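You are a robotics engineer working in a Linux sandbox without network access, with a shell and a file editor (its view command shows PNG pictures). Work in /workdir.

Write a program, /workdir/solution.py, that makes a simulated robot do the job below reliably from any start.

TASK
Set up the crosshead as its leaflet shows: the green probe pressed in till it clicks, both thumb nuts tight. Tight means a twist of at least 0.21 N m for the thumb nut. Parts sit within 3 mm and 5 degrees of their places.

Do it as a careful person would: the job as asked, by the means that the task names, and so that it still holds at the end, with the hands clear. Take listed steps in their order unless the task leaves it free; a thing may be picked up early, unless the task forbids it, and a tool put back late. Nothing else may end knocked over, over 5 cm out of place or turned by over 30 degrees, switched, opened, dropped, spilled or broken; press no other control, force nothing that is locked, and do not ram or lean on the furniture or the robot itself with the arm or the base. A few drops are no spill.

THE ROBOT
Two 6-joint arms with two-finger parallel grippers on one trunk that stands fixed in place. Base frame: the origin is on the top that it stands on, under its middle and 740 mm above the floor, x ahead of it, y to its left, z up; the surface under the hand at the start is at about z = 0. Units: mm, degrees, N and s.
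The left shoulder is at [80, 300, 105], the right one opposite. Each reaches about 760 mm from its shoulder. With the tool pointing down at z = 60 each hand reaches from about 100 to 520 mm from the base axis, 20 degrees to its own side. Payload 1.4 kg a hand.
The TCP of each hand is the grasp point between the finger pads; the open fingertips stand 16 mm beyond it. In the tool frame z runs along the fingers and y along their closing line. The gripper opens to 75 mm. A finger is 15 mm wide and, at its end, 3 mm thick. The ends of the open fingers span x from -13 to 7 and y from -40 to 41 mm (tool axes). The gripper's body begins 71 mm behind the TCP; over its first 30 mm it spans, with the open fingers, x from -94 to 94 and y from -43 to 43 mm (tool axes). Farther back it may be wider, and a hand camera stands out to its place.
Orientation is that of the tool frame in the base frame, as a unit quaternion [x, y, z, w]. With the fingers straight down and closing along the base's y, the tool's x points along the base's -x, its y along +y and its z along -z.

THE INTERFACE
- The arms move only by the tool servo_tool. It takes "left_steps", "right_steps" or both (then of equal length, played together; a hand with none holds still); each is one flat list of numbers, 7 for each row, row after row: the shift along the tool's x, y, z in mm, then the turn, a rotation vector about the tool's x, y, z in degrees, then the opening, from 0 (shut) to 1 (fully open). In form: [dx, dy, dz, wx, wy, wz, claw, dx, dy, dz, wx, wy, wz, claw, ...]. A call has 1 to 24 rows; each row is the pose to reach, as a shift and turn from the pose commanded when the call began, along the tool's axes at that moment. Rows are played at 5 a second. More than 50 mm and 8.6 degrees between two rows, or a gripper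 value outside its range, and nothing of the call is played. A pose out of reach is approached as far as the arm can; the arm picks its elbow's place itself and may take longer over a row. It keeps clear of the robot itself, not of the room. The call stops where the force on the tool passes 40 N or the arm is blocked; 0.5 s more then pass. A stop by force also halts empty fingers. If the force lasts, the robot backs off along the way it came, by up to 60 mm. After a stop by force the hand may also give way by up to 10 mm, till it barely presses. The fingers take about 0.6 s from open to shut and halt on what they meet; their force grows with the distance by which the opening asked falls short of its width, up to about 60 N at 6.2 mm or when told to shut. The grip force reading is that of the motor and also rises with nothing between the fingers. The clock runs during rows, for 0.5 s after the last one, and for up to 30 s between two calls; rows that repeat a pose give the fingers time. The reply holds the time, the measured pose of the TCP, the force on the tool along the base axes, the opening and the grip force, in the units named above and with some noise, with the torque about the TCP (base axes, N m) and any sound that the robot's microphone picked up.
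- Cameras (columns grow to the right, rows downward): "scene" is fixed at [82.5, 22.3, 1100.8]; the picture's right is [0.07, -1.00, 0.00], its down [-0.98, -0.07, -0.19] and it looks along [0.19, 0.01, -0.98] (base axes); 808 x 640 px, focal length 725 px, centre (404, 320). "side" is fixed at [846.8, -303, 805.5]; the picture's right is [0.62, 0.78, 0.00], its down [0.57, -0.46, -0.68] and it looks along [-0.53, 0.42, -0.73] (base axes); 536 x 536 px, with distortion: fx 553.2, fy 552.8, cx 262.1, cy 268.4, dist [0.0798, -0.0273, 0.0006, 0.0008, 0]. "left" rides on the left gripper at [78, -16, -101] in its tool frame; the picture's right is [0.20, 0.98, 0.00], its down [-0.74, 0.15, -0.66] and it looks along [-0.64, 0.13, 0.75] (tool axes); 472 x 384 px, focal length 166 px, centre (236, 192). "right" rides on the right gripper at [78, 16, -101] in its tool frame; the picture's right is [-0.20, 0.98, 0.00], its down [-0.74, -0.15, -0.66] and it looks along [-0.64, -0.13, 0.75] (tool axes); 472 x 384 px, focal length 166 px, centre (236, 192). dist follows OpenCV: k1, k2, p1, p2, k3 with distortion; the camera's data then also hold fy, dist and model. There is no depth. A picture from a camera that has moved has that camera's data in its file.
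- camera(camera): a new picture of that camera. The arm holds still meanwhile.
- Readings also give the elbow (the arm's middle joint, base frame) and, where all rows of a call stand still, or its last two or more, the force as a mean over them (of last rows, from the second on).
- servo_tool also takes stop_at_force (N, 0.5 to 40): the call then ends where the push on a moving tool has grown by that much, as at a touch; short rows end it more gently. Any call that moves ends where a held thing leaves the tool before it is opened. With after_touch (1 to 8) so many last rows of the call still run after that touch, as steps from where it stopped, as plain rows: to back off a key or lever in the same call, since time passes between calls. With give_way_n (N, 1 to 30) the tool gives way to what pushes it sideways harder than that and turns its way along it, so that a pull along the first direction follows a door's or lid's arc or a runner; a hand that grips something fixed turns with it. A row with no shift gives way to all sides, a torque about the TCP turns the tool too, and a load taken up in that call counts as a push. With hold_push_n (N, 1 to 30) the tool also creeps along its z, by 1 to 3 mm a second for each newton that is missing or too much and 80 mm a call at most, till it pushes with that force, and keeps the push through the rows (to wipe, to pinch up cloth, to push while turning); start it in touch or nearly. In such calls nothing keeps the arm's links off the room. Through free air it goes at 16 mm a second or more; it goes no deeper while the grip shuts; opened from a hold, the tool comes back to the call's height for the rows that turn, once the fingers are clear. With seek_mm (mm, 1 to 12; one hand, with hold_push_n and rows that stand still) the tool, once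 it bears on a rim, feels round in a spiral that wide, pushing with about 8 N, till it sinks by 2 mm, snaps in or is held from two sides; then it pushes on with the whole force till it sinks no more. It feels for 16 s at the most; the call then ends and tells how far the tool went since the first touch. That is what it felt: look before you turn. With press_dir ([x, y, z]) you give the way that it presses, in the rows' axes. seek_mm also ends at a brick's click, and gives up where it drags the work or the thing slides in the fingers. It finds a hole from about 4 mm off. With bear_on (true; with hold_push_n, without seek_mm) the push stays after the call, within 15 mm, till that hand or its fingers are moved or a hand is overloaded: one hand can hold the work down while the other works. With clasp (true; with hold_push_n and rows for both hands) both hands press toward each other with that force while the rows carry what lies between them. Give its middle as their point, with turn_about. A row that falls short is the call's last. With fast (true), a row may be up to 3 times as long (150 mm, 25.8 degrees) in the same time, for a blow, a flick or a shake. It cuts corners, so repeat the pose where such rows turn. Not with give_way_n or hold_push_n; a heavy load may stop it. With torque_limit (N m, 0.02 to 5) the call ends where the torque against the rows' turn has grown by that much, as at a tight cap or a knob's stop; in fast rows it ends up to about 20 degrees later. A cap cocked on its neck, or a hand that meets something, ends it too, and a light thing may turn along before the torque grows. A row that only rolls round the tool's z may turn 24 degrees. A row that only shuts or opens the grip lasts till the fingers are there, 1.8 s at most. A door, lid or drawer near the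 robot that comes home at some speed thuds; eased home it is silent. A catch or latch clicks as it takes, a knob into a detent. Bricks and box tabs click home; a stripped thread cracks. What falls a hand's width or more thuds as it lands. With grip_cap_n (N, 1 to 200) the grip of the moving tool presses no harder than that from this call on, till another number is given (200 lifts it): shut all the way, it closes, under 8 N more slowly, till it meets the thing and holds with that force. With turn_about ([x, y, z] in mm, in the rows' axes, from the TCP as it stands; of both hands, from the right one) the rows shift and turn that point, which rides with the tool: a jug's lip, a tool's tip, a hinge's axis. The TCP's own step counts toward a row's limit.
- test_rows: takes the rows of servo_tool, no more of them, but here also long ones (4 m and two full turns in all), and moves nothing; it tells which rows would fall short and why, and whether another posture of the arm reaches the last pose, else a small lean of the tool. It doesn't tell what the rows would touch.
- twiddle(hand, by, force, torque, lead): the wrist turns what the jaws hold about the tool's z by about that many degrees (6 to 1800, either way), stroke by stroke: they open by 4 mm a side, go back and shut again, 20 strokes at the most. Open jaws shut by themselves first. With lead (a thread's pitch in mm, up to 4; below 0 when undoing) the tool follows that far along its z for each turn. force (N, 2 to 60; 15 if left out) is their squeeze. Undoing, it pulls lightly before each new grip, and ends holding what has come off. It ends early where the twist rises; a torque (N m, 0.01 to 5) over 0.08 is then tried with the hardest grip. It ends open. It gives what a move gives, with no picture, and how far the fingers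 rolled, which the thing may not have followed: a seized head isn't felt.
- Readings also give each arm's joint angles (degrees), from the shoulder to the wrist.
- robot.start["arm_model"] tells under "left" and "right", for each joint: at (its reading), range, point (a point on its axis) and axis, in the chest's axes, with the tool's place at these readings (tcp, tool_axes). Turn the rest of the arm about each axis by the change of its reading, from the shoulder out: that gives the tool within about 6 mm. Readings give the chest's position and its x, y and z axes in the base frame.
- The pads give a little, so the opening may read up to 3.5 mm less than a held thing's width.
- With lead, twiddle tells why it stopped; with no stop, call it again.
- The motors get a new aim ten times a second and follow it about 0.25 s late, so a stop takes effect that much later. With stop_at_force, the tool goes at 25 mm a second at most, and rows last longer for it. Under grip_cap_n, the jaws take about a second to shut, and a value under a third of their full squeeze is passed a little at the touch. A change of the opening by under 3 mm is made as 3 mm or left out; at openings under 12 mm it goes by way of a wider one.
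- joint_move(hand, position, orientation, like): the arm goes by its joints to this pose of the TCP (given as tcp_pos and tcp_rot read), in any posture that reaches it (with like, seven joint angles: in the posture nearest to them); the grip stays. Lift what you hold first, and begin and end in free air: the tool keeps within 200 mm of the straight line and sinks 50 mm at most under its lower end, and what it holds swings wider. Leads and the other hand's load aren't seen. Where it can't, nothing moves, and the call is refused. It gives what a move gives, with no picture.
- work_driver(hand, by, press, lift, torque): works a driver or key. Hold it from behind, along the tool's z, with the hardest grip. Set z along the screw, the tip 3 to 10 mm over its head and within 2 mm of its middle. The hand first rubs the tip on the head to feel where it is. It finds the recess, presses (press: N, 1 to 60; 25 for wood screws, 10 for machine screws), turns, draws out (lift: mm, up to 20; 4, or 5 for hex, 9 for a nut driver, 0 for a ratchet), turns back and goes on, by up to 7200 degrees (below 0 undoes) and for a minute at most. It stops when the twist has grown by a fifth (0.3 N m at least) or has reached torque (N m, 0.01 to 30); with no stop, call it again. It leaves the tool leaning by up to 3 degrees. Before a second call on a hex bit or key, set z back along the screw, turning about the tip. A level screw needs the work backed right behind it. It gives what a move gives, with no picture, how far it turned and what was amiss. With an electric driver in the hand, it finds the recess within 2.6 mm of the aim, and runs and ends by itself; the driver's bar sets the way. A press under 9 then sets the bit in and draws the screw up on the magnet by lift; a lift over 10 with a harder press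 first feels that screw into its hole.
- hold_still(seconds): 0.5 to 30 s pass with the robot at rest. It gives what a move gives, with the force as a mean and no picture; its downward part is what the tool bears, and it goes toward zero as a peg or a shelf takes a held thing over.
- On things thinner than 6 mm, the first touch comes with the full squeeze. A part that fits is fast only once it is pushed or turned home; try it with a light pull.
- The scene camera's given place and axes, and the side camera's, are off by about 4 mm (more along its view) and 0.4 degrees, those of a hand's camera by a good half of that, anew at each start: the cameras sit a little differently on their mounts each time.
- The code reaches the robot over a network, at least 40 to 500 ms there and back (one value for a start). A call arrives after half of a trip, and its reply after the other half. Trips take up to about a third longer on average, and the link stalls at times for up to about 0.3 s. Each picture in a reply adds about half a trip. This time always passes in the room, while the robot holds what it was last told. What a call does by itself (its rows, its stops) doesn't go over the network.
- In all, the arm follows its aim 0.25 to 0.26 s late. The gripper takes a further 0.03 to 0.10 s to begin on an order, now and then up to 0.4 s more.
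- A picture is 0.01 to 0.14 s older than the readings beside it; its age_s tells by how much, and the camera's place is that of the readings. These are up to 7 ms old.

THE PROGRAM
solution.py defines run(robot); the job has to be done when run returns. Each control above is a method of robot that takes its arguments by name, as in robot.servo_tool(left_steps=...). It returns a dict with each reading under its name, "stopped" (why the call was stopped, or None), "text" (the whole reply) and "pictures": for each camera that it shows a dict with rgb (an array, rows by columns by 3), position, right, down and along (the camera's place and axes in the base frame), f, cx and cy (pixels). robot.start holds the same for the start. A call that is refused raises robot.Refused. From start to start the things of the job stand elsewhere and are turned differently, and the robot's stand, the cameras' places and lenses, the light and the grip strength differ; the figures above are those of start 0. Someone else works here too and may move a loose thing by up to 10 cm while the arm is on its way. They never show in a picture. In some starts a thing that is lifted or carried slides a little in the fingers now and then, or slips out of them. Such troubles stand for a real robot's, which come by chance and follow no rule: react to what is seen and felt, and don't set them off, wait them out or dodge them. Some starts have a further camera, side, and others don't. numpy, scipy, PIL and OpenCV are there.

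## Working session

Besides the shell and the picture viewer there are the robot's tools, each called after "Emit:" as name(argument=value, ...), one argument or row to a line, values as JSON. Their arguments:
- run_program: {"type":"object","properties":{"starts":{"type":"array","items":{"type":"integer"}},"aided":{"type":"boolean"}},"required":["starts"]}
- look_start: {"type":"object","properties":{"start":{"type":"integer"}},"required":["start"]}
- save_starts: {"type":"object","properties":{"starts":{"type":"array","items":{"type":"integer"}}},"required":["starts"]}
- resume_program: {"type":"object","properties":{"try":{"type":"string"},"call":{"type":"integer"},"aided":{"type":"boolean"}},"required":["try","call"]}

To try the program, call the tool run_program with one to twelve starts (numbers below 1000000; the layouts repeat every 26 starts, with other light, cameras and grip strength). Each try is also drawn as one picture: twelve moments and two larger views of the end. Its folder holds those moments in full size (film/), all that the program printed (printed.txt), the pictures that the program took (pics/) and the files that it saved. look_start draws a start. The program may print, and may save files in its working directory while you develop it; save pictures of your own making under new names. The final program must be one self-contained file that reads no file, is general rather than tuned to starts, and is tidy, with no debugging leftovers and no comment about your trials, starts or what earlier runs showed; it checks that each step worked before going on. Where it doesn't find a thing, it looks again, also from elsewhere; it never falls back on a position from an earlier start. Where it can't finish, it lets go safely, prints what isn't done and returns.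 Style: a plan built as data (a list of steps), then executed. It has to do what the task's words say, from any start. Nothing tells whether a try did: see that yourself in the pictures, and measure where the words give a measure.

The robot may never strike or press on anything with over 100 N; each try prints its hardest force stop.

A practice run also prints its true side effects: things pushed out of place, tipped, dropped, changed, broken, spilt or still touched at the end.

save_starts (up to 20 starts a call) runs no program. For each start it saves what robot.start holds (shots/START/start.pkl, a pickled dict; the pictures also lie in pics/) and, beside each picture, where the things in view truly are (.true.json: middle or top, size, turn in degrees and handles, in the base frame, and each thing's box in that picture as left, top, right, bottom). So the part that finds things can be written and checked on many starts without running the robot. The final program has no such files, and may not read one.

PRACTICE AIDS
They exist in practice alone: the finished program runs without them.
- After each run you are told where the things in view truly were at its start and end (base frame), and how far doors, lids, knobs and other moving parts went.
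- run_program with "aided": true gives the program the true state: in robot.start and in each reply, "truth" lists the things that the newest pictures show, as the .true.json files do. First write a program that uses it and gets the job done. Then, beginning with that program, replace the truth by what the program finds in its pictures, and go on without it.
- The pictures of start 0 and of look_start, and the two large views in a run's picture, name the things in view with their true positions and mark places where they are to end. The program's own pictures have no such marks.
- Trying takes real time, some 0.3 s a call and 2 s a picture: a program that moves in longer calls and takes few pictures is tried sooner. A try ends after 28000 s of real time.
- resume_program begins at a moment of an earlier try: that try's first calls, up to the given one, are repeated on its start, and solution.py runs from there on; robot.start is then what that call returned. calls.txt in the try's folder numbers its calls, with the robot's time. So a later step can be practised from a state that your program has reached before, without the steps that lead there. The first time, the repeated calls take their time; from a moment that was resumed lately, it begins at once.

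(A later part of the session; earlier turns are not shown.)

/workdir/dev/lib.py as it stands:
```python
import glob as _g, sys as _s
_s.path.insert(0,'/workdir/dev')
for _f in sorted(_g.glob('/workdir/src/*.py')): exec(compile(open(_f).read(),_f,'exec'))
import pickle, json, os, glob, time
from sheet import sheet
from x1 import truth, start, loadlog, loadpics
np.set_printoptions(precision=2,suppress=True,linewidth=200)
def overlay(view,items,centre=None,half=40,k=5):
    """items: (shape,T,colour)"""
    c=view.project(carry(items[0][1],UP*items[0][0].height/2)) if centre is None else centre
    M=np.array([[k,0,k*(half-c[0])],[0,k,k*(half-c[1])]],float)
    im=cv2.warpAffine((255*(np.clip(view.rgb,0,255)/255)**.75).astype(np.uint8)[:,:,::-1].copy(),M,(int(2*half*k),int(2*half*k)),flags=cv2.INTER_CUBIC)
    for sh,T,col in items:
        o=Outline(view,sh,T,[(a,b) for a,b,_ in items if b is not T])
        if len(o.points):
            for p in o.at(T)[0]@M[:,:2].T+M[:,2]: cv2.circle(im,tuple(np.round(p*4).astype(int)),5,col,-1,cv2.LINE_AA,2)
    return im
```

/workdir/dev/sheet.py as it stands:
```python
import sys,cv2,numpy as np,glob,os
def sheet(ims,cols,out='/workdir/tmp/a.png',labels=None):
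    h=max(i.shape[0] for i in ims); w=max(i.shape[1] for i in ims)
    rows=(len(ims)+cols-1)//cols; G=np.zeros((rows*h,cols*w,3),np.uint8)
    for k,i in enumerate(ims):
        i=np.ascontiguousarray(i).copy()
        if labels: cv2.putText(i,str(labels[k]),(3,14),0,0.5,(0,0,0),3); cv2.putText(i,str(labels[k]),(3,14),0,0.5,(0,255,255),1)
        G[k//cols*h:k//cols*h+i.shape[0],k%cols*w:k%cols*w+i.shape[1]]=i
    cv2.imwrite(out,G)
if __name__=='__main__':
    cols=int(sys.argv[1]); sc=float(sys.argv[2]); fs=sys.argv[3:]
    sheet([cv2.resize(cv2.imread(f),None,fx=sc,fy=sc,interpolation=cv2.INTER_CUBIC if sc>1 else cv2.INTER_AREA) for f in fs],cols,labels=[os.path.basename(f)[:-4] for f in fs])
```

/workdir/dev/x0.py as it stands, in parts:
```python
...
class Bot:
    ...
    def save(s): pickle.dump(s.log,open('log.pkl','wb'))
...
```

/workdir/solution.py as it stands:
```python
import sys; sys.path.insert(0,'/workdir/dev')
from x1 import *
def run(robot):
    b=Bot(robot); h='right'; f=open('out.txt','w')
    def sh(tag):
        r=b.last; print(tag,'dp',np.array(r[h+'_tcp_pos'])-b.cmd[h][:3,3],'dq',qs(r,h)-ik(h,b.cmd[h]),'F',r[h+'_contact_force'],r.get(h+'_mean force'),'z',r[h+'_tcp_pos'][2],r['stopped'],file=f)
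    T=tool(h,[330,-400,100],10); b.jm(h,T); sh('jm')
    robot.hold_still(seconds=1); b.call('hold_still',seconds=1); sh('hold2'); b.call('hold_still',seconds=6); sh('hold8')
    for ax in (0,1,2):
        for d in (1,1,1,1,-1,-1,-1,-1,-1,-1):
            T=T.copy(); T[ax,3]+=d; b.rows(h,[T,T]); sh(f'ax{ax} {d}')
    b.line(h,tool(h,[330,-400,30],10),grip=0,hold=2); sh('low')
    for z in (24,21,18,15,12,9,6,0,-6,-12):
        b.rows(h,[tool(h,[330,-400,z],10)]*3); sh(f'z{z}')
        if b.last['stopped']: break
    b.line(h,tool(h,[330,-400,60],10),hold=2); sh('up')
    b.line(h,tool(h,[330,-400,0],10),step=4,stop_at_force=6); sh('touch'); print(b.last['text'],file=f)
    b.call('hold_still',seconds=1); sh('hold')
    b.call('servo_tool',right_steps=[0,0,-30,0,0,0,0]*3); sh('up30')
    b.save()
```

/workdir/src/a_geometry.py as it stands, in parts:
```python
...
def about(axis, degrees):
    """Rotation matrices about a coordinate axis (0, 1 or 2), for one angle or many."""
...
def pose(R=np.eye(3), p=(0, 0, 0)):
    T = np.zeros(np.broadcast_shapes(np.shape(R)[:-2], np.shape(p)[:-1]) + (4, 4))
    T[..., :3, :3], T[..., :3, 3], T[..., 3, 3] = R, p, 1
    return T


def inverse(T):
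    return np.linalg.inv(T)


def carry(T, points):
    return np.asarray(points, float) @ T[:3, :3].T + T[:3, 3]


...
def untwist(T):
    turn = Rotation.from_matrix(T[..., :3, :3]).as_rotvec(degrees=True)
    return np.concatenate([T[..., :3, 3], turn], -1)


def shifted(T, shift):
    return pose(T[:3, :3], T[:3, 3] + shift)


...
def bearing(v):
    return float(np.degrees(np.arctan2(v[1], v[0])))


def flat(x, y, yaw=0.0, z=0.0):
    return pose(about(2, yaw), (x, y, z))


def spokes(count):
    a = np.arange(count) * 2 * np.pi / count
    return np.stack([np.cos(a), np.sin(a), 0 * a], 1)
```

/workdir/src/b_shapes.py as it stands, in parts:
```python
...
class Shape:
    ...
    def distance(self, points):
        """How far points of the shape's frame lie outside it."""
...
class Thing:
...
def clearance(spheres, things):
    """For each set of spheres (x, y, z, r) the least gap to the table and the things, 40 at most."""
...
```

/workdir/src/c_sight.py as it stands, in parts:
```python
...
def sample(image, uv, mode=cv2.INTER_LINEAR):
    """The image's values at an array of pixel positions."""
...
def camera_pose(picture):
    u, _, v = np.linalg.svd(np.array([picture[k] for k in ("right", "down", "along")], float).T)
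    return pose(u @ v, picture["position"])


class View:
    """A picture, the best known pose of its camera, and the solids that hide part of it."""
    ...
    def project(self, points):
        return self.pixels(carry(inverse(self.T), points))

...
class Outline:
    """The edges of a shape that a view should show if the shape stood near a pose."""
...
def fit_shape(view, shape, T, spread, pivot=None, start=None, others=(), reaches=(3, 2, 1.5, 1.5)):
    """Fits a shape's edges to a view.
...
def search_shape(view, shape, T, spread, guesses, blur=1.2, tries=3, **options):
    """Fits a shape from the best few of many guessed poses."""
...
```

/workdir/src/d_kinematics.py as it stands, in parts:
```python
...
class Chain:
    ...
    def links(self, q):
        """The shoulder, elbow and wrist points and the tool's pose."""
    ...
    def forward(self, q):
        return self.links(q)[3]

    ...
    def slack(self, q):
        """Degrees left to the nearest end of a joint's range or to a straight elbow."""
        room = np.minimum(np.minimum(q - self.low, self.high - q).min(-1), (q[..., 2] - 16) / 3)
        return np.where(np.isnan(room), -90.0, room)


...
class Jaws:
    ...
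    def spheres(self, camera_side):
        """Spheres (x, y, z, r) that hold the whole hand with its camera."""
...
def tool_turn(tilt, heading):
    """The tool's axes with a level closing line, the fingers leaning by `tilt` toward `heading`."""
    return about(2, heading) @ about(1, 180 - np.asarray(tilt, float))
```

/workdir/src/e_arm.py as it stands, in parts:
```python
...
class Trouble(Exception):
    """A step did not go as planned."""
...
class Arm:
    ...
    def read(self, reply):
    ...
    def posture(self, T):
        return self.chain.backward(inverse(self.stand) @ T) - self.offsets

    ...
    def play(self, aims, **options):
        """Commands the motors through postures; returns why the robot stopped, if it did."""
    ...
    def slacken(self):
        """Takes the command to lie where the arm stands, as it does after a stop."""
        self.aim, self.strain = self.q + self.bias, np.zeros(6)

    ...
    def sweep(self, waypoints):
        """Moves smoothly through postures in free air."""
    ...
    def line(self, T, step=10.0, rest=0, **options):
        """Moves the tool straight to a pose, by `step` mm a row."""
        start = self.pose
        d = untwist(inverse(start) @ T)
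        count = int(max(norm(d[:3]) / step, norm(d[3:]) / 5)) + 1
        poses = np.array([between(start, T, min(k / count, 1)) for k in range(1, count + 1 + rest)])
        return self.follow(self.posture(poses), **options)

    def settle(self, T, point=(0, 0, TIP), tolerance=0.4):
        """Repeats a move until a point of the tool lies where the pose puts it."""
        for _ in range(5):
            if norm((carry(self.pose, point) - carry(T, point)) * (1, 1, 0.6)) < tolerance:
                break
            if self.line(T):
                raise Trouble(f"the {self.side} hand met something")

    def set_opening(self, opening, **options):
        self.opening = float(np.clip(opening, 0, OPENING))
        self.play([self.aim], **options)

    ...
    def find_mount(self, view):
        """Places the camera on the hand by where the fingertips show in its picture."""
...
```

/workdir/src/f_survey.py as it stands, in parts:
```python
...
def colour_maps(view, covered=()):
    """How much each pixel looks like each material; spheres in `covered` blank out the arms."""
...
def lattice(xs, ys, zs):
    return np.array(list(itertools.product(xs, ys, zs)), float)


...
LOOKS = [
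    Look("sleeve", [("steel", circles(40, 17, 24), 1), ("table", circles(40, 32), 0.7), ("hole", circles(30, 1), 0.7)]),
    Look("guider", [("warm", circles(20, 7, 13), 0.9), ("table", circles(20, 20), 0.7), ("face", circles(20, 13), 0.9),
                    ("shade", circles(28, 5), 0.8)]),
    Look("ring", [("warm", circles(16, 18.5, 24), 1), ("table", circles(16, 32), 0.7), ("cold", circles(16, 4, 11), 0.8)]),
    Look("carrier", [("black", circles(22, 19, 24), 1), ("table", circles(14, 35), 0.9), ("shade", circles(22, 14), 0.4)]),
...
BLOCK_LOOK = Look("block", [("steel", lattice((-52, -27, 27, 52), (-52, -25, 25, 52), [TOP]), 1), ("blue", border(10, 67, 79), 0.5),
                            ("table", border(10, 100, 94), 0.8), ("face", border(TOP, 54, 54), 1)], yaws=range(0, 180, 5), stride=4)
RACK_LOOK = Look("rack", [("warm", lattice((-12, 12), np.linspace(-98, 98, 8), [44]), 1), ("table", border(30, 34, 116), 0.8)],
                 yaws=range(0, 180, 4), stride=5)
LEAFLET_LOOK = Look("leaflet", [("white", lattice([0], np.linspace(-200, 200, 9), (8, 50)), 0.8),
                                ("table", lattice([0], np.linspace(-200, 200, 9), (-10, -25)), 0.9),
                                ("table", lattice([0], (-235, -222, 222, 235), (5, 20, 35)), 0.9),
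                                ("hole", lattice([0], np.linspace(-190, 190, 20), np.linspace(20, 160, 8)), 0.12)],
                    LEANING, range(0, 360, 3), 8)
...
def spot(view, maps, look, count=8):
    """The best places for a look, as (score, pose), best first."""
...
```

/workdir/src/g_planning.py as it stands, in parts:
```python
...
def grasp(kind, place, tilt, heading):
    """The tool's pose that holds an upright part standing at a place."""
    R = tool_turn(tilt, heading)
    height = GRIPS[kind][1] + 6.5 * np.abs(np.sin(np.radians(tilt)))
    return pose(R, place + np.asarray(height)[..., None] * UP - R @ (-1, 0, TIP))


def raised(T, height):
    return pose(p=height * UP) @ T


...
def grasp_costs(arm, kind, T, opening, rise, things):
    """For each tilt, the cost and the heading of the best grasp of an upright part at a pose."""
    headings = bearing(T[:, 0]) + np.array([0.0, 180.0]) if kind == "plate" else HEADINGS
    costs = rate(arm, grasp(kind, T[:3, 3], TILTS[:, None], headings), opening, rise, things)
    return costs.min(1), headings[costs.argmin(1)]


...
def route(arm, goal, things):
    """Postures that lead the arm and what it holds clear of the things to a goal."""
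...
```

```bash
cd /workdir; cat > src/h_job.py <<'E'
# ---------------------------------------------------------------- the job

PARKED = np.array([-130.0, -20, 80, 80, 90, 0])
PART_COUNTS = {"heater": 4, "collar": 2, "nut": 2}


@dataclass(frozen=True)
class Step:
    """One part and its seat in the block's frame; it slides `depth` mm down to get there."""

    kind: str
    seat: tuple
    depth: float
    finish: str = ""


@dataclass
class Hold:
    """A way to move a part: the arm, the fingers' tilt, and their heading at either end."""

    cost: float
    arm: Arm
    thing: Thing
    tilt: float
    take: float
    put: float


def shifts(T, span, step, yaws=(0,)):
    """Poses round T on its level."""
    offsets = np.arange(-span, span + 0.1, step)
    turns = pose(about(2, np.array(yaws, float)) @ T[:3, :3], T[:3, 3])
    return (pose(p=lattice(offsets, offsets, [0]))[:, None] @ turns).reshape(-1, 4, 4)


class Job:
    def __init__(self, robot):
        self.robot = robot
        self.arms = [Arm(robot, side) for side in ("left", "right")]
        self.things = [Thing("post", POST, np.eye(4))] + [Thing("base", ARM_BASE, flat(*a.chain.base[:2])) for a in self.arms]
        self.block = None

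    def loose(self, kind):
        return [t for t in self.things if t.kind == kind and not t.fitted]

    def others(self, *things):
        return [t for t in self.things if t not in things]

    # ------------------------------------------------------------ looking over the table

    def park(self, arm, swing=PARKED[0]):
        """Folds the arm high over its base and swings it out of the way."""
        folded, parked = np.r_[arm.q[0], PARKED[1:]], np.r_[swing, PARKED[1:]]
        if np.abs(arm.q - folded).max() < 4:
            arm.sweep([parked])
        elif self.block is None:
            arm.sweep([np.r_[arm.q[0], PARKED[1], arm.q[2:]], folded, parked])
        else:
            arm.sweep([*route(arm, folded, self.others(arm.held)), parked])

    def overview(self, camera="scene"):
        picture = self.robot.camera(camera=camera)["pictures"][camera]
        view = View(picture, camera_pose(picture))
        covered = []
        for arm in self.arms:
            shoulder, elbow, _, _ = arm.chain.links(arm.q)
            covered += [*arm.spheres(arm.q, OPENING), *((*p, 50) for p in np.linspace(shoulder, elbow, 6))]
        return view, colour_maps(view, covered)

    def find_fixtures(self, view, maps):
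        for _, T in spot(view, maps, BLOCK_LOOK, 1):
            fits = [fit_shape(view, BLOCK, T @ flat(0, 0, yaw), np.array([5, 5, 0, 0, 0, 4]), reaches=(4, 3, 2, 1.5))
                    for yaw in (0, 90, 180, 270)]
            darkness = [sample(maps["hole"], view.project(carry(f.T, (*PROBE_HOLE, TOP)))[None])[0] for f in fits]
            dbg("block", [f.agreement for f in fits], darkness)
            fit = fits[int(np.argmax([f.agreement + 0.2 * dark for f, dark in zip(fits, darkness)]))]
            if fit.agreement > 0.5:
                self.block = Thing("block", BLOCK, fit.T, True)
                self.things.append(self.block)
        for look, shape in ((RACK_LOOK, RACK), (LEAFLET_LOOK, LEAFLET)):
            for score, T in spot(view, maps, look, 1):
                dbg(look.kind, score, T[:2, 3], bearing(T[:, 0]))
                self.things.append(Thing(look.kind, shape, T, True))

    def find_parts(self, view, maps):
        """Adds the parts that a view shows and that are not yet known."""
        for thing in self.things:
            if thing.kind in ("block", "leaflet", "base"):
                blank(view, maps, thing)
        found = []
        for look in LOOKS:
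            shape = SHAPES[look.kind]
            for score, T in spot(view, maps, look):
                if score > 0.5:
                    fit = fit_shape(view, shape, T, np.array([3, 3, 0, 0, 0, 5 * (len(look.yaws) > 1)]), pose(p=T[:3, 3]))
                    found.append((score * min(1, fit.agreement / 0.7) ** 0.5, Thing(look.kind, shape, fit.T)))
        for score, thing in sorted(found, key=lambda f: -f[0]):
            parts = [t for t in self.things if t.kind in SHAPES]
            apart = all(t.shape.distance(carry(inverse(t.T) @ thing.T, thing.shape.hull * 0.6)).min() > 0
                        and norm((t.place - thing.place)[:2]) > 15 for t in parts)
            if score > 0.6 and apart and sum(t.kind == thing.kind for t in parts) < PART_COUNTS.get(thing.kind, 1):
                self.things.append(thing)
                dbg("found", thing.kind, score, thing.place)

    def survey(self):
        for arm in self.arms:
            self.park(arm)
        view, maps = self.overview()
        self.find_fixtures(view, maps)
        self.find_parts(view, maps)

    # ------------------------------------------------------------ looking closely

    def travel(self, arm, T):
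        arm.sweep(route(arm, arm.posture(T), self.others(arm.held)))

    def locate(self, arm, view, thing, span):
        """Fits a thing's edges to a hand camera's view, searching `span` mm round its known place."""
        hiders = [(t.shape, t.T) for t in self.others(thing, arm.held) if t.kind in (*SHAPES, "block", "rack")]
        hiders += [(arm.held.shape, arm.pose @ arm.grip)] if arm.held else []
        step = max(norm(view.T[:3, 3] - carry(thing.T, thing.shape.middle)) / view.focal[0], span / 14)
        yaws = (-4, 0, 4) if thing.kind in ("block", "plate") and span > 10 else (0,)
        lean = span / 6 if thing.kind == "block" else 1.0
        spread = np.array([span, span, min(span, 8), lean, lean, 4])
        fit = search_shape(view, thing.shape, thing.T, spread, shifts(thing.T, span, step, yaws), others=hiders,
                           reaches=(4, 3, 2, 1.5, 1.5) if span > 20 else (3, 2, 1.5, 1.5))
        dbg_fit("locate " + thing.kind, view, thing.shape, fit, hiders)
        return fit

    def viewpoints(self, arm, point, distances):
        """Safe postures from which the hand camera sees a point."""
        R = tool_turn(np.array([5.0, 20, 35, 50])[:, None], np.arange(0, 360, 20.0)).reshape(-1, 1, 3, 3)
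        aims = lattice((15, 70), (-35, 35), distances)
        q = arm.posture(pose(R, point - (R @ aims[..., None])[..., 0])).reshape(-1, 6)
        q = q[arm.chain.slack(q) > 6]
        return q[clearance(arm.spheres(q, OPENING), self.things) > 32]

    def calibrate(self, arm):
        """Learns how the arm truly moves from views of the block."""
        top = carry(self.block.T, TOP * UP)
        options = self.viewpoints(arm, top, (130, 180))
        if len(options) < 12:
            options = self.viewpoints(arm, top, (130, 180, 230, 280))
        chosen = [options[norm(options - np.median(options, 0), axis=1).argmin()]]
        while len(chosen) < 6:
            chosen.append(options[norm((options[:, None] - chosen) * (2, 1.5, 1, 1, 1, 0.5), axis=-1).min(1).argmax()])
        mounted = False
        for q in [chosen[0], *sorted(chosen[1:], key=lambda q: q[5])]:
            arm.sweep(route(arm, q, self.things))
            view = arm.look()
            mounted = mounted or arm.find_mount(view)
            fit = self.locate(arm, view, self.block, 36 if not arm.sightings else 15)
            if fit.agreement > 0.55:
                arm.calibrate(view, self.block, fit)
                dbg("calibrated", arm.side, arm.offsets, untwist(arm.stand), arm.mount[:3, 3])
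        if len(arm.sightings) < 3:
            raise Trouble(f"the {arm.side} hand's camera does not find the block")

    def sight(self, arm, thing, landmark, span):
        """Looks at a loose part and notes where it stands."""
        view = arm.look()
        fit = self.locate(arm, view, thing, span)
        if fit.agreement < 0.5:
            raise Trouble(f"the {thing.kind} is not where it was")
        seen = inverse(view.T) @ fit.T
        arm.calibrate(view, landmark, fit)
        start = view.T @ seen
        fit = fit_shape(view, thing.shape, thing.T, np.array([10, 10, 0.05, 0, 0, 6 * (thing.kind == "plate")]), start=start)
        dbg("sighted", thing.kind, start[:3, 3], fit.T[:3, 3], fit.agreement)
        thing.T = fit.T

    def check_grip(self, arm, view):
        """Sees how the part lies in the fingers."""
        T = arm.pose @ arm.grip
        pivot = T @ flat(0, 0, 0, GRIPS[arm.held.kind][1] + 3)
        fit = search_shape(view, arm.held.shape, T, np.array([2, 0.7, 0.7, 0.5, 0.7, 0.5]), shifts(T, 2.4, 0.8), pivot=pivot)
        dbg_fit("grip " + arm.held.kind, view, arm.held.shape, fit, [])
        if fit.agreement > 0.45:
            arm.grip = inverse(arm.pose) @ fit.T
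        return fit.agreement

    # ------------------------------------------------------------ taking and placing

    def seat(self, step, block):
        return block @ flat(*step.seat[:2], 90, step.seat[2])

    def choose(self, step):
        """The best way to bring one of the loose parts to a step's seat."""
        holds, width = [], GRIPS[step.kind][0]
        for arm in self.arms:
            put, put_headings = grasp_costs(arm, step.kind, self.seat(step, self.block.T), width + 8, step.depth + 10, self.things)
            for thing in self.loose(step.kind):
                take, take_headings = grasp_costs(arm, step.kind, thing.T, min(width + 16, OPENING), lift_height(thing), self.others(thing))
                costs = take + put + np.abs(TILTS - 10) / 10
                i = costs.argmin()
                holds.append(Hold(costs[i], arm, thing, TILTS[i], take_headings[i], put_headings[i]))
        return min(holds, key=lambda h: h.cost)

    def take(self, hold):
        arm, thing = hold.arm, hold.thing
        width = GRIPS[thing.kind][0]
        landmark = Thing(thing.kind, thing.shape, thing.T)

        def aim():
            heading = hold.take
            if thing.kind == "plate":
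                heading += (bearing(thing.T[:, 0]) - heading + 90) % 180 - 90
            return grasp(thing.kind, thing.place, hold.tilt, heading), heading

        arm.opening = OPENING
        T, _ = aim()
        near = raised(T, lift_height(thing))
        postures = arm.posture(np.array([shifted(T, (*side, 0) + up * UP) for up in (95, 75, 55)
                                         for side in [*(70 * spokes(8)[:, :2]), *(40 * spokes(8)[:, :2])]]))
        postures = postures[arm.chain.slack(postures) > 3]
        local = carry(inverse(arm.mount), (inverse(arm.forward(postures)) @ np.r_[thing.place, 1])[:, :3])
        postures = postures[(clearance(arm.spheres(postures, OPENING), self.things) > 22)
                            & (local[:, 1] / local[:, 2] < -0.25) & (local[:, 1] / local[:, 2] > -0.9)]
        if len(postures):
            arm.sweep(route(arm, postures[0], self.things))
            self.sight(arm, thing, landmark, 18)
        self.travel(arm, raised(aim()[0], lift_height(thing)))
        arm.set_opening(width + 16)
        self.sight(arm, thing, landmark, 6 if len(postures) else 15)
        T, heading = aim()
        arm.settle(raised(T, lift_height(thing) - 5), tolerance=1.0)
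        arm.line(raised(T, 4), 6)
        arm.line(raised(T, 1.5))
        arm.settle(T, tolerance=0.6)
        dbg("at grasp", untwist(inverse(T) @ arm.pose), arm.force)
        arm.set_opening(0)
        dbg("shut", arm.width, arm.reply[arm.side + "_finger_force"], untwist(inverse(T) @ arm.pose), arm.force)
        if not width - 4.5 < arm.width < width + 1.5:
            raise Trouble(f"the fingers missed the {thing.kind}")
        arm.held, arm.grip = thing, inverse(arm.pose) @ flat(*thing.place[:2], heading, thing.place[2])
        arm.grip = shifted(arm.grip, (0, -carry(arm.grip, GRIPS[thing.kind][1] * UP)[1], 0))
        arm.line(raised(arm.pose, lift_height(thing)), 8)
        self.check_grip(arm, arm.look())

    def place(self, step, hold):
        arm = hold.arm

        def aim(block, height):
            seat = self.seat(step, block)
            turn = hold.put - bearing(seat[:, 0])
            turn = 180 * round(turn / 180) if step.kind == "plate" else turn
            return seat @ flat(0, 0, turn, height) @ inverse(arm.grip)

        self.travel(arm, aim(self.block.T, step.depth + 12))
        view = arm.look()
        fit = self.locate(arm, view, self.block, 6)
        arm.calibrate(view, self.block, fit)
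        block = self.locate(arm, view, self.block, 3).T
        self.check_grip(arm, view)
        foot = arm.grip[:3, 3]
        for height in (8, 5, 3, 1.5):
            arm.line(aim(block, step.depth + height))
            dbg("down", height, carry(inverse(self.seat(step, block)), carry(arm.pose, foot)), arm.force)
        view = arm.look()
        block = self.locate(arm, view, self.block, 3).T
        self.check_grip(arm, view)
        for height in [step.depth, step.depth - 2.5, step.depth - 5, *np.arange(step.depth - 10, -20, -5)]:
            arm.line(aim(block, height), rest=2, free=False)
            at = carry(inverse(self.seat(step, block)), carry(arm.pose, foot))
            dbg("in", height, at, arm.force, arm.width)
            if at[2] > height + 6:
                break
        dbg("seat", step.kind, at[2] + step.seat[2])
        if at[2] > step.depth - 4:
            arm.line(raised(arm.pose, 0), free=False)
            r = self.robot.servo_tool(**{f"{arm.side}_steps": [0, 0, 0, 0, 0, 0, 0] * 3}, hold_push_n=10, seek_mm=3, press_dir=list(-arm.pose[2, :3]))
            arm.read(r)
            arm.slacken()
            at = carry(inverse(self.seat(step, block)), carry(arm.pose, foot))
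            dbg("seek", at, r["text"][-500:], r["stopped"])
        view = arm.look()
        dbg_fit("seated", view, arm.held.shape, fit_shape(view, arm.held.shape, arm.pose @ arm.grip, np.array([2, 2, 2, 1, 1, 1.0])), [])
        thing = arm.held
        thing.T, thing.fitted = self.seat(step, self.block.T) @ flat(0, 0, 0, at[2]), True
        arm.line(raised(arm.pose, 0.3), free=False)
        arm.set_opening(GRIPS[step.kind][0] + 8)
        arm.held = None
        arm.line(raised(arm.pose, step.depth + 10), 8)

    def perform(self, step):
        hold = self.choose(step)
        dbg("hold", step, hold.arm.side, hold.cost, hold.tilt, hold.take, hold.put)
        for arm in self.arms:
            if arm is not hold.arm and np.abs(arm.q - PARKED).max() > 4:
                self.park(arm)
        if not hold.arm.sightings:
            self.calibrate(hold.arm)
            hold = self.choose(step)
        self.take(hold)
        self.place(step, hold)


def lift_height(thing):
    """How far the fingers rise from a grasp to stand clear over the part."""
    return max(thing.shape.height - GRIPS[thing.kind][1], thing.place[2]) + 14
E
cat >> src/f_survey.py <<'E'


def blank(view, maps, thing):
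    """Takes a known thing out of the colour maps."""
    points = thing.shape.hull[thing.shape.hull[:, 0] == 0] if thing.kind == "leaflet" else thing.shape.hull
    outline = cv2.convexHull(view.project(carry(thing.T, points[points[:, 2] != STUD_TOP] * 0.95)).astype(np.int32))
    for name, m in maps.items():
        cv2.fillConvexPoly(m, outline, 0.7 if name == "table" else 0)
E
cat > src/z_plan.py <<'E'
# ---------------------------------------------------------------- the plan

PLAN = [
    Step("sleeve", (0, 0, 40), 30),
    Step("guider", (0, 0, 70), 10),
    Step("ring", (0, 0, 80), 20),
    Step("carrier", (0, 0, 91), 22),
    Step("die", (0, 0, 103), 10),
    *(Step("heater", (x, y, 33), 37) for x, y in HEATER_HOLES),
    Step("probe", (*PROBE_HOLE, 48), 22, "press"),
    Step("plate", (0, 0, 118), 32),
    *(Step("collar", (x, y, 128), 22) for x, y in STUDS),
    *(Step("nut", (x, y, 137), 13, "screw") for x, y in STUDS),
]


def run(robot):
    job = Job(robot)
    job.survey()
    for step in PLAN:
        job.perform(step)
E
cat > dev/hooks.py <<'E'
import time as _t, pickle as _pk, traceback as _tb
np.set_printoptions(precision=2,suppress=True,linewidth=220)
_LOG=open('log.txt','w',buffering=1); _N=[0,0,0.]; _T0=_t.time(); _FITS=[]
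def _f(a):
    if isinstance(a,(float,np.floating)): return '%.2f'%a
    if isinstance(a,list): return '['+' '.join(_f(x) for x in a)+']'
    return str(a)
def dbg(*a): _LOG.write('%d t%.0f '%(_N[0],_N[2])+' '.join(_f(x) for x in a)+'\n')
def dbg_fit(tag,view,shape,fit,others):
    _N[1]+=1; dbg('#%d'%_N[1],tag,'agree %.2f n %d'%(fit.agreement,fit.count),fit.shift)
    c=view.project(carry(fit.T,shape.middle+(UP*0 if shape is not BLOCK else UP*0))); d=norm(view.T[:3,3]-carry(fit.T,shape.middle)); half=float(np.clip(1.3*shape.reach*view.focal[0]/d,28,130)); k=160/half
    M=np.array([[k,0,k*(half-c[0])],[0,k,k*(half-c[1])]],float)
    im=cv2.warpAffine((255*(np.clip(view.rgb,0,255)/255)**.8).astype(np.uint8)[:,:,::-1].copy(),M,(320,320),flags=cv2.INTER_CUBIC)
    o=Outline(view,shape,fit.T,others)
    if len(o.points):
        for p in o.at(fit.T)[0]@M[:,:2].T+M[:,2]: cv2.circle(im,tuple(np.round(p*4).astype(int)),4,(0,0,255),-1,cv2.LINE_AA,2)
    cv2.putText(im,'%s %.2f'%(tag,fit.agreement),(3,314),0,.5,(0,255,255),1); cv2.imwrite('f%03d.jpg'%_N[1],im,[cv2.IMWRITE_JPEG_QUALITY,92])
    _FITS.append(dict(i=_N[1],call=_N[0],tag=tag,cam=view.T.copy(),T=fit.T.copy(),tool=view.hiders[0][1] if view.hiders else None,width=2*view.hiders[0][0].half if view.hiders else None,agree=fit.agreement))
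class _Robot:
    def __init__(s,r): s._r=r; s.start=r.start; s.Refused=r.Refused
    def __getattr__(s,n):
        f=getattr(s._r,n)
        def g(**k):
            r=f(**k); _N[0]+=1; _N[2]=r.get('clock',_N[2])
            if r.get('stopped'): dbg('STOPPED',r['stopped'])
            for key in r:
                if 'sound' in key or 'heard' in key or 'micro' in key: dbg('SOUND',key,r[key])
            return r
        return g
_run=run
def run(robot):
    try: globals().get('devrun',_run)(_Robot(robot))
    except Exception: dbg(_tb.format_exc()); print(_tb.format_exc()[-400:])
    finally: _pk.dump(_FITS,open('fits.pkl','wb')); dbg('END real %.0f'%(_t.time()-_T0))
E
cat > dev/build.py <<'E'
"""build.py [final | extra.py]"""
import glob,sys,re
src='\n\n\n'.join(open(f).read().strip('\n') for f in sorted(glob.glob('/workdir/src/*.py')))+'\n'
a=sys.argv[1] if len(sys.argv)>1 else ''
if a=='final': src=re.sub(r'(?m)^ *dbg(_fit)?\(.*\n','',src)
else: src="import os; os.environ['OMP_NUM_THREADS']=os.environ['OPENBLAS_NUM_THREADS']='1'\n"+src+'\n\n'+open('/workdir/dev/hooks.py').read()+(open(a).read() if a else '')
open('/workdir/solution.py','w').write(src); compile(src,'s','exec'); print(len(src.splitlines()),'lines')
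E
sed -i 's/^import pickle, json/def dbg(*a): pass\ndef dbg_fit(*a): pass\nimport pickle, json/' dev/lib.py
cat > dev/e1.py <<'E'
def devrun(robot):
    job=Job(robot); job.survey()
    for step in PLAN[:5]: job.perform(step)
E
python dev/build.py dev/e1.py; cd dev; python -c "
from lib import *
for s in range(26):
    S=start(s); print(s,[np.round(np.array(S[h+'_joint angles'])[MOVING_JOINTS]).astype(int).tolist() for h in ('left','right')])
" | awk 'NR==1 || !/\[0, 2[0-9], 7[0-9], [78][0-9], (89|90|91), -?[01]\], \[0, 2[0-9], 7[0-9], [78][0-9], (89|90|91), -?[01]\]/'
```

```text
1278 lines
0 [[0, 26, 76, 79, 90, 0], [0, 27, 73, 82, 90, 0]]
5 [[0, 26, 75, 81, 90, 0], [0, 5, 100, 76, 90, 1]]
7 [[0, 26, 74, 81, 90, 0], [0, 5, 99, 77, 90, 0]]
10 [[0, 4, 100, 77, 90, 0], [0, 27, 73, 82, 90, 0]]
14 [[0, 4, 100, 77, 90, 0], [0, 27, 73, 82, 90, 0]]
21 [[0, 26, 76, 80, 90, 0], [-62, 21, 80, 77, 90, -62]]
```

Emit:
run_program(
  starts=[0],
)

```text
start 0: the program ran to its end; ended at 77 s after 59 calls; force stops 0; side effects: none; picture: runs/010_start0/film.png
truly, at the start (base frame, mm): flow sleeve middle [339.0, 306.0, 20.0], turned -126.0 degrees; brass guider middle [468.0, 252.0, 22.0], turned -176.0 degrees; melt ring middle [242.0, 438.0, 8.0], turned 2.0 degrees; die carrier middle [524.0, 328.0, 11.0], turned 9.0 degrees; nosed die middle [230.0, 236.0, 13.0], turned -85.0 degrees; clamp plate middle [245.0, -90.0, 5.0], turned -106.0 degrees; thrust collar middle [448.0, 147.0, 5.0], turned 154.0 degrees; thrust collar middle [282.0, -207.0, 5.0], turned 37.0 degrees; cartridge heater middle [552.0, 87.0, 29.0], turned -161.0 degrees; cartridge heater middle [210.0, 9.0, 29.0], turned -168.0 degrees; cartridge heater middle [421.0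, 26.0, 29.0], turned 98.0 degrees; cartridge heater middle [430.0, -316.0, 29.0], turned 170.0 degrees; thumb nut middle [325.0, -144.0, 7.0], turned 171.0 degrees; thumb nut middle [146.0, 137.0, 7.0], turned -137.0 degrees; heat probe middle [470.0, -5.0, 45.0], turned -90.0 degrees; die polish tin middle [680.0, -405.0, 18.0], turned -42.0 degrees
truly, at the end (base frame, mm): flow sleeve middle [325.0, 125.0, 60.0], turned 155.0 degrees; brass guider middle [374.0, 255.0, 22.0], turned -167.0 degrees; melt ring middle [242.0, 438.0, 8.0], turned 2.0 degrees; die carrier middle [524.0, 328.0, 11.0], turned 9.0 degrees; nosed die middle [230.0, 236.0, 13.0], turned -85.0 degrees; clamp plate middle [245.0, -90.0, 5.0], turned -106.0 degrees; thrust collar middle [448.0, 147.0, 5.0], turned 154.0 degrees; thrust collar middle [282.0, -207.0, 5.0], turned 37.0 degrees; cartridge heater middle [552.0, 87.0, 29.0], turned -161.0 degrees; cartridge heater middle [210.0, 9.0, 29.0], turned -168.0 degrees; cartridge heater middle [421.0, 26.0, 29.0], turned 98.0 degrees; cartridge heater middle [430.0, -316.0, 29.0], turned 170.0 degrees; thumb nut middle [325.0, -144.0, 7.0], turned 171.0 degrees; thumb nut middle [146.0, 137.0, 7.0], turned -137.0 degrees; heat probe middle [470.0, -5.0, 45.0], turned -90.0 degrees; crosshead leaflet middle [679.0, 125.0, 133.0], turned -90.0 degrees
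"solution.py", line 1210, in perform
    self.take(hold)
    ~~~~~~~~~^^^^^^
  File "solution.py", line 1140, in take
    self.sight(arm, thing, landmark, 6 if len(postures) else 15)
    ~~~~~~~~~~^^^^^^^^^^^^^^^^^^^^^^^^^^^^^^^^^^^^^^^^^^^^^^^^^^
  File "solution.py", line 1080, in sight
    raise Trouble(f"the {thing.kind} is not where it was")
<run_path>.Trouble: the guider is not where it was
```

```bash
cd /workdir; cat runs/010_start0/log.txt | cut -c1-220 | head -90; wc -l src/*; cd dev; python sheet.py 5 1 ../runs/010_start0/f0*.jpg
```

```text
5 t14 block [0.88 0.65 0.83 0.65] [1.00 0.97 0.00 1.00]
5 t14 rack 1.02 [472.93 -99.77] 0.00
5 t14 leaflet 1.11 [580.59 113.94] 3.00
5 t14 found carrier 1.11 [521.4  324.41  -0.  ]
5 t14 found sleeve 1.08 [337.2  300.75   0.  ]
5 t14 found ring 1.06 [240.26 431.48  -0.  ]
5 t14 found guider 1.06 [465.95 248.61  -0.  ]
5 t14 found die 1.04 [228.93 231.36   0.  ]
5 t14 found heater 1.04 [210.32   6.25  -0.  ]
5 t14 found heater 1.03 [420.62  23.9    0.  ]
5 t14 found plate 1.03 [246.23 -92.94  -0.  ]
5 t14 found collar 1.03 [ 282.98 -209.39   -0.  ]
5 t14 found collar 1.03 [446.94 144.27  -0.  ]
5 t14 found nut 1.03 [147.29 133.42  -0.  ]
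5 t14 found heater 0.97 [546.21  84.43   0.  ]
5 t14 found nut 0.87 [ 325.69 -147.43   -0.  ]
5 t14 found heater 0.84 [ 426.85 -312.57    0.  ]
5 t14 found probe 0.79 [462.    -6.53  22.  ]
5 t14 hold Step(kind='sleeve', seat=(0, 0, 40), depth=30, finish='') left 2.70 10.00 0.00 280.00
7 t22 #1 locate block agree 0.98 n 192 [10.81  2.4   2.24  0.81 -1.56 -2.19]
7 t22 calibrated left [-0.6   0.02  0.15  0.92 -0.45  1.97] [-2.25 -2.92  0.76 -0.02  0.01  0.15] [ 79.64 -15.13 -97.75]
9 t24 #2 locate block agree 0.86 n 235 [ 0.63  0.71 -1.53 -0.16 -0.44  0.28]
9 t24 calibrated left [-0.32  0.05 -0.23  1.5  -0.54  2.33] [ 0.48 -0.64 -0.77  0.27 -0.06  0.08] [ 79.68 -15.07 -97.73]
11 t26 #3 locate block agree 0.87 n 254 [ 0.56 -1.06  0.26  0.1  -0.2  -0.01]
11 t26 calibrated left [-0.21 -0.21  0.42  1.09 -0.73  2.69] [ 1.77  2.19 -0.52  0.57 -0.18  0.05] [ 79.67 -15.03 -97.74]
13 t28 #4 locate block agree 0.93 n 269 [ 1.13  1.24 -3.13  0.52  0.41  0.21]
13 t28 calibrated left [-0.25  0.31  0.2   0.85 -0.5   2.29] [-1.77  0.42  2.33  0.13 -0.04  0.06] [ 79.89 -15.21 -97.53]
15 t30 #5 locate block agree 0.95 n 207 [-1.05  1.06  0.3   0.16 -0.27 -0.28]
15 t30 calibrated left [-0.33  0.54 -0.18  1.14 -0.44  2.4 ] [-0.86 -0.48  0.69  0.08 -0.23  0.08] [ 79.67 -14.86 -97.76]
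17 t32 #6 locate block agree 0.97 n 264 [ 0.51 -1.35  1.39  0.01 -0.35  0.06]
17 t32 calibrated left [-0.15  0.16  0.23  0.92 -0.61  2.76] [ 0.26  2.17  0.29  0.45 -0.16  0.04] [ 79.7  -14.91 -97.74]
19 t36 #7 locate sleeve agree 0.91 n 89 [ 1.14  4.32 -3.14  0.08  0.16  0.  ]
19 t36 sighted sleeve [338.5  305.    -2.73] [338.14 305.46  -0.  ] 0.73
22 t39 #8 locate sleeve agree 0.97 n 89 [-0.11 -0.5  -0.8   0.04 -0.34  0.  ]
22 t39 sighted sleeve [338.08 304.98  -0.67] [337.3  304.86  -0.  ] 0.97
30 t45 at grasp [-0.13 -1.22  0.4   0.14  0.09 -0.03] [1.1 0.  0.6]
31 t47 shut 53.20 59.40 [ 0.2  -0.24 -0.01 -0.09 -0.27  0.01] [0.58 0.28 0.36]
33 t48 #9 grip sleeve agree 0.96 n 83 [ 0.45  0.34 -0.05  0.01 -0.03  0.  ]
35 t52 #10 locate block agree 0.95 n 187 [-2.41  1.86  0.49  0.07  0.02  0.32]
35 t52 #11 locate block agree 0.96 n 188 [-0.98  0.63  0.49  0.01 -0.05  0.17]
35 t52 #12 grip sleeve agree 0.65 n 84 [-0.56  0.63  0.06 -0.08  0.02  0.  ]
36 t53 down 8 [ 0.07  0.18 35.72] [ 1.7 -0.8 -3.7]
37 t54 down 5 [ 0.57 -0.09 35.82] [ 2.6 -1.8 -2.7]
38 t54 down 3 [-1.03 -0.17 34.01] [ 1.8 -0.4 -2.2]
39 t55 down 1.50 [ 1.12 -0.63 31.5 ] [ 4.1 -2.2 -2.8]
40 t55 #13 locate block agree 0.86 n 183 [-0.67  0.5   0.68  0.06 -0.18  0.13]
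40 t55 #14 grip sleeve agree 0.71 n 83 [ 0.19  0.07 -0.   -0.04  0.14  0.  ]
41 t57 in 30 [-0.39  0.25 29.63] [ 1.17 -0.5  -3.96] 53.20
42 t58 in 27.50 [-0.5  -1.21 28.09] [ 0.32  0.24 -4.18] 53.20
43 t59 in 25 [-1.2  -0.29 24.42] [-0.4  -0.1  -3.83] 53.20
44 t60 in 20 [-0.72 -1.22 21.52] [ 0.7  -1.64 -3.12] 53.20
45 t61 in 15 [-1.6  -0.48 15.8 ] [ 0.75 -0.47 -3.29] 53.20
46 t62 in 10 [-1.63 -0.65 10.2 ] [ 1.33 -1.06 -2.95] 53.20
47 t64 in 5 [-1.54 -0.6   5.69] [ 1.2  -0.71 -3.43] 53.20
48 t65 in 0 [-1.65 -0.45  0.4 ] [ 1.23 -0.99 -3.18] 53.20
49 t66 in -5 [-1.76 -0.47 -0.21] [ 0.81 -0.6   0.88] 53.20
50 t67 in -10 [-2.25 -0.15 -0.3 ] [ 2.96 -1.17  6.19] 53.20
50 t67 seat sleeve 39.70
51 t67 #15 seated agree 0.47 n 82 [ 0.04 -0.06  0.2  -0.1   0.12 -0.  ]
54 t71 hold Step(kind='guider', seat=(0, 0, 70), depth=10, finish='') left 3.18 10.00 350.00 270.00
56 t74 #16 locate guider agree 0.72 n 150 [ 1.2   2.56 -0.93 -0.06 -0.19 -0.06]
56 t74 sighted guider [467.18 251.13  -0.85] [466.86 251.39  -0.  ] 0.72
59 t77 #17 locate guider agree 0.04 n 140 [-0.23  5.4  -0.41 -0.06  0.   -0.  ]
59 t77 Traceback (most recent call last):
  File "solution.py", line 1273, in run
    try: globals().get('devrun',_run)(_Robot(robot))
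         ~~~~~~~~~~~~~~~~~~~~~~~~~~~~^^^^^^^^^^^^^^^
  File "solution.py", line 1278, in devrun
    for step in PLAN[:5]: job.perform(step)
                          ~~~~~~~~~~~^^^^^^
  File "solution.py", line 1210, in perform
    self.take(hold)
    ~~~~~~~~~^^^^^^
  File "solution.py", line 1140, in take
    self.sight(arm, thing, landmark, 6 if len(postures) else 15)
    ~~~~~~~~~~^^^^^^^^^^^^^^^^^^^^^^^^^^^^^^^^^^^^^^^^^^^^^^^^^^
  File "solution.py", line 1080, in sight
    raise Trouble(f"the {thing.kind} is not where it was")
<run_path>.Trouble: the guider is not where it was

59 t77 END real 73
   93 src/a_geometry.py
  143 src/b_shapes.py
  157 src/c_sight.py
  114 src/d_kinematics.py
  178 src/e_arm.py
  138 src/f_survey.py
   78 src/g_planning.py
  300 src/h_job.py
   21 src/z_plan.py
 1222 total
```

View /workdir/tmp/a.png

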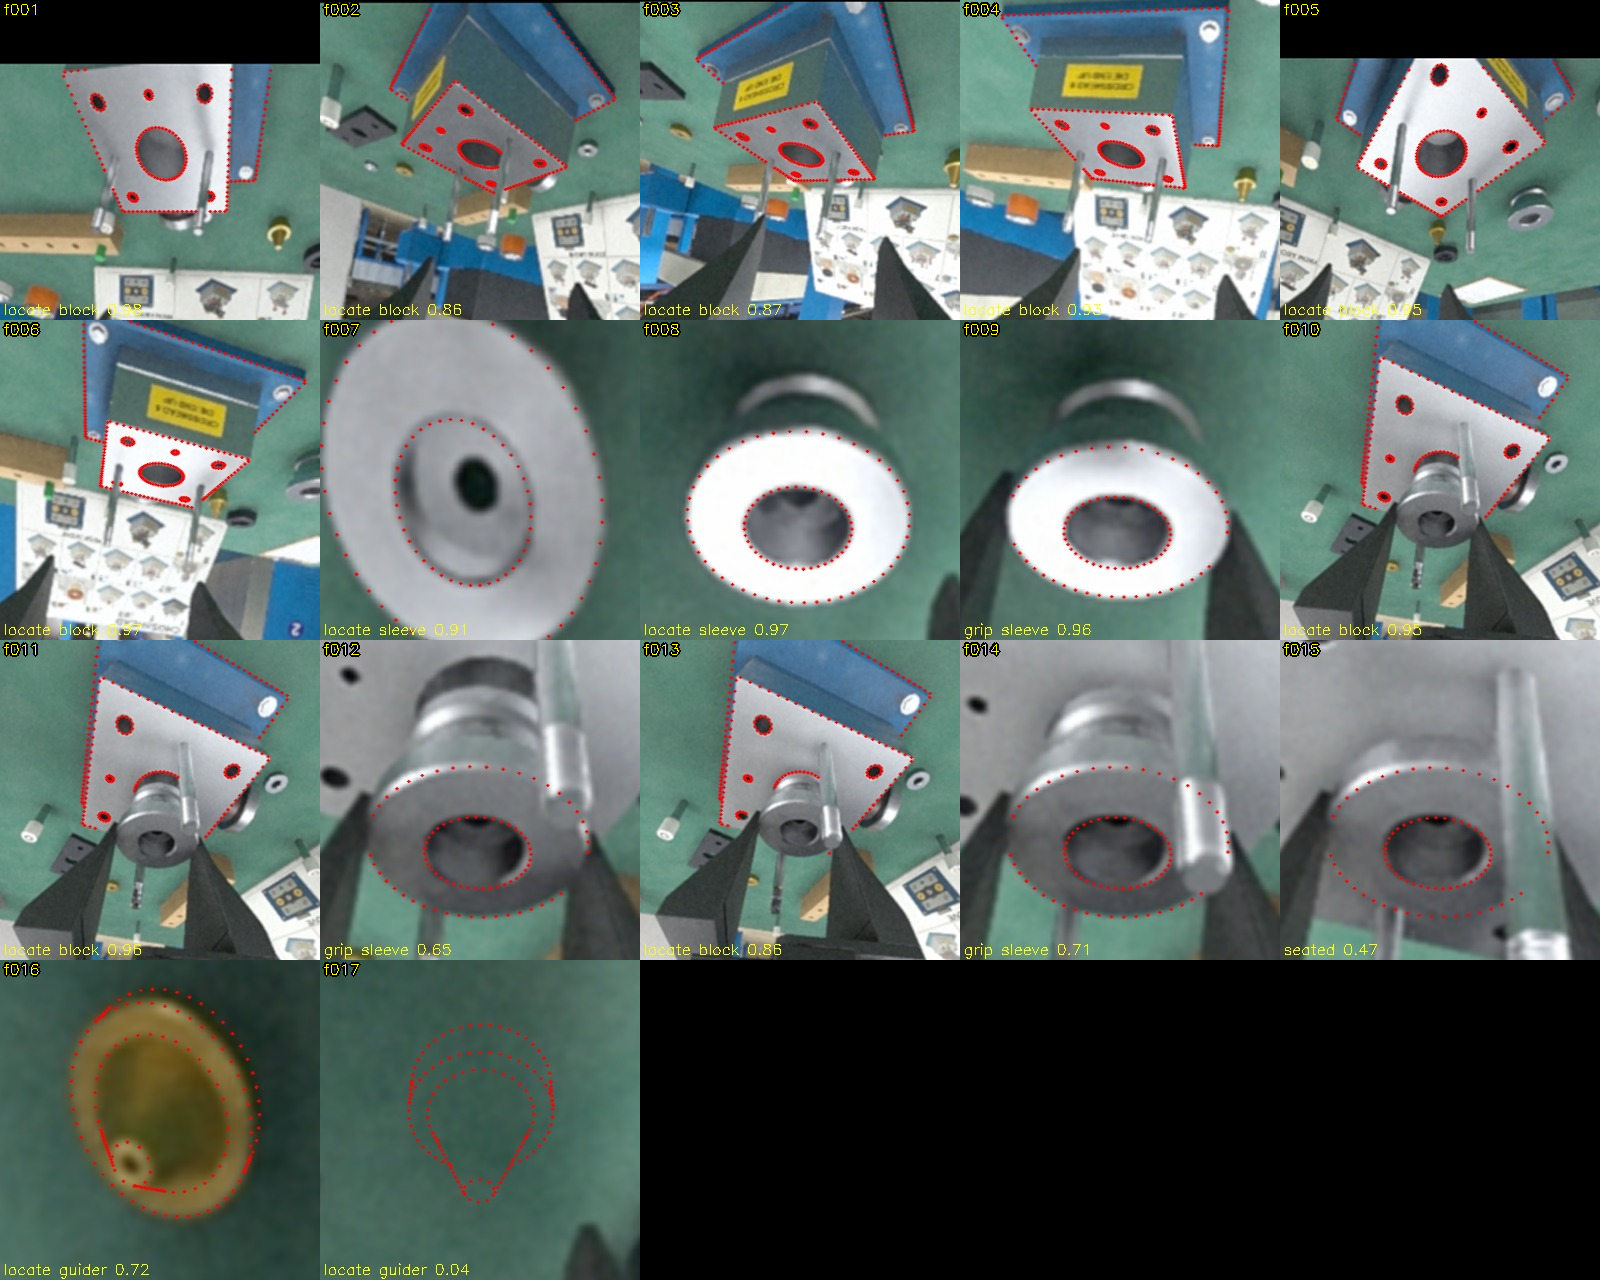

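```bash
cd /workdir; cat > dev/e2.py <<'E'
def devrun(robot):
    arm=Arm(robot,'left'); D=[]
    q0=np.array([-10,5,85,75,90,20.]); arm.sweep([q0]); a=arm.aim.copy()
    def go(d,rest=0,tag=0):
        nonlocal a
        a=a+d; arm.play([a]*(1+rest)); D.append(np.r_[tag,a-q0,arm.q-q0])
    sg=np.array([1,1,1,-1,1,1.])
    for k in range(12): go(.1*sg)
    for k in range(14): go(-.1*sg)
    for k in range(4): go(0*sg,2,1)
    for k in range(6): go(.4*sg,0,2)
    for k in range(6): go(-.4*sg,0,2)
    for k in range(3): go(.8*sg,0,3); go(0*sg,0,3); go(-.8*sg,0,3); go(0*sg,0,3)
    for k in range(2): go(3*sg,0,4); go(0*sg,0,4); go(-3*sg,0,4); go(0*sg,0,4)
    np.save('fr.npy',np.array(D))
E
python dev/build.py dev/e2.py
```

```text
1290 lines
```

Emit:
run_program(
  starts=[0],
)

```text
start 0: the program ran to its end; ended at 52 s after 63 calls; force stops 0; side effects: none; picture: runs/011_start0/film.png
truly, at the start (base frame, mm): flow sleeve middle [339.0, 306.0, 20.0], turned -126.0 degrees; brass guider middle [468.0, 252.0, 22.0], turned -176.0 degrees; melt ring middle [242.0, 438.0, 8.0], turned 2.0 degrees; die carrier middle [524.0, 328.0, 11.0], turned 9.0 degrees; nosed die middle [230.0, 236.0, 13.0], turned -85.0 degrees; clamp plate middle [245.0, -90.0, 5.0], turned -106.0 degrees; thrust collar middle [448.0, 147.0, 5.0], turned 154.0 degrees; thrust collar middle [282.0, -207.0, 5.0], turned 37.0 degrees; cartridge heater middle [552.0, 87.0, 29.0], turned -161.0 degrees; cartridge heater middle [210.0, 9.0, 29.0], turned -168.0 degrees; cartridge heater middle [421.0, 26.0, 29.0], turned 98.0 degrees; cartridge heater middle [430.0, -316.0, 29.0], turned 170.0 degrees; thumb nut middle [325.0, -144.0, 7.0], turned 171.0 degrees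; thumb nut middle [146.0, 137.0, 7.0], turned -137.0 degrees; heat probe middle [470.0, -5.0, 45.0], turned -90.0 degrees; die polish tin middle [680.0, -405.0, 18.0], turned -42.0 degrees
truly, at the end (base frame, mm): flow sleeve middle [339.0, 306.0, 20.0], turned -126.0 degrees; brass guider middle [468.0, 252.0, 22.0], turned -176.0 degrees; melt ring middle [242.0, 438.0, 8.0], turned 2.0 degrees; die carrier middle [524.0, 328.0, 11.0], turned 9.0 degrees; nosed die middle [230.0, 236.0, 13.0], turned -85.0 degrees; clamp plate middle [245.0, -90.0, 5.0], turned -106.0 degrees; thrust collar middle [448.0, 147.0, 5.0], turned 154.0 degrees; thrust collar middle [282.0, -207.0, 5.0], turned 37.0 degrees; cartridge heater middle [552.0, 87.0, 29.0], turned -161.0 degrees; cartridge heater middle [210.0, 9.0, 29.0], turned -168.0 degrees; cartridge heater middle [421.0, 26.0, 29.0], turned 98.0 degrees; cartridge heater middle [430.0, -316.0, 29.0], turned 170.0 degrees; thumb nut middle [325.0, -144.0, 7.0], turned 171.0 degrees; thumb nut middle [146.0, 137.0, 7.0], turned -137.0 degrees; heat probe middle [470.0, -5.0, 45.0], turned -90.0 degrees; die polish tin middle [680.0, -405.0, 18.0], turned -42.0 degrees
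```

```bash
cd /workdir; cat > dev/t7.py <<'E'
import numpy as np,sys,matplotlib; matplotlib.use('Agg'); import matplotlib.pyplot as p
D=np.load(sys.argv[1]); f,ax=p.subplots(6,1,figsize=(14,11))
for j in range(6):
    ax[j].plot(D[:,1+j],'.-');ax[j].plot(D[:,7+j],'.-');ax[j].plot(3*(D[:,1+j]-D[:,7+j]),'.-');ax[j].grid();ax[j].set_ylim(-2.6,2.6)
p.tight_layout();p.savefig('/workdir/tmp/a.png',dpi=90)
E
python dev/t7.py $(ls -d runs/*|tail -1)/fr.npy 2>&1 | tail -1
```

```text
ModuleNotFoundError: No module named 'matplotlib'
```

```bash
cd /workdir; cat > dev/t7.py <<'E'
import numpy as np,sys,cv2
D=np.load(sys.argv[1]); H=190; W=1300; im=np.full((6*H,W,3),255,np.uint8)
for j in range(6):
    Y=lambda v:(j*H+H/2-np.clip(v,-1.9,1.9)*48).astype(int)
    for g in np.arange(-1.5,1.6,.5): cv2.line(im,(0,int(Y(g))),(W,int(Y(g))),(220,)*3 if g else (150,)*3)
    for v,c in ((D[:,1+j],(200,0,0)),(D[:,7+j],(0,0,220)),(2*(D[:,1+j]-D[:,7+j]),(0,160,0))):
        P=np.c_[np.linspace(10,W-10,len(D)).astype(int),Y(v)]; cv2.polylines(im,[P],False,c,1,cv2.LINE_AA)
        for p in P: cv2.circle(im,tuple(p),2,c,-1)
cv2.imwrite('/workdir/tmp/a.png',im)
E
python dev/t7.py runs/011_start0/fr.npy
```

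```text
(no output)
```

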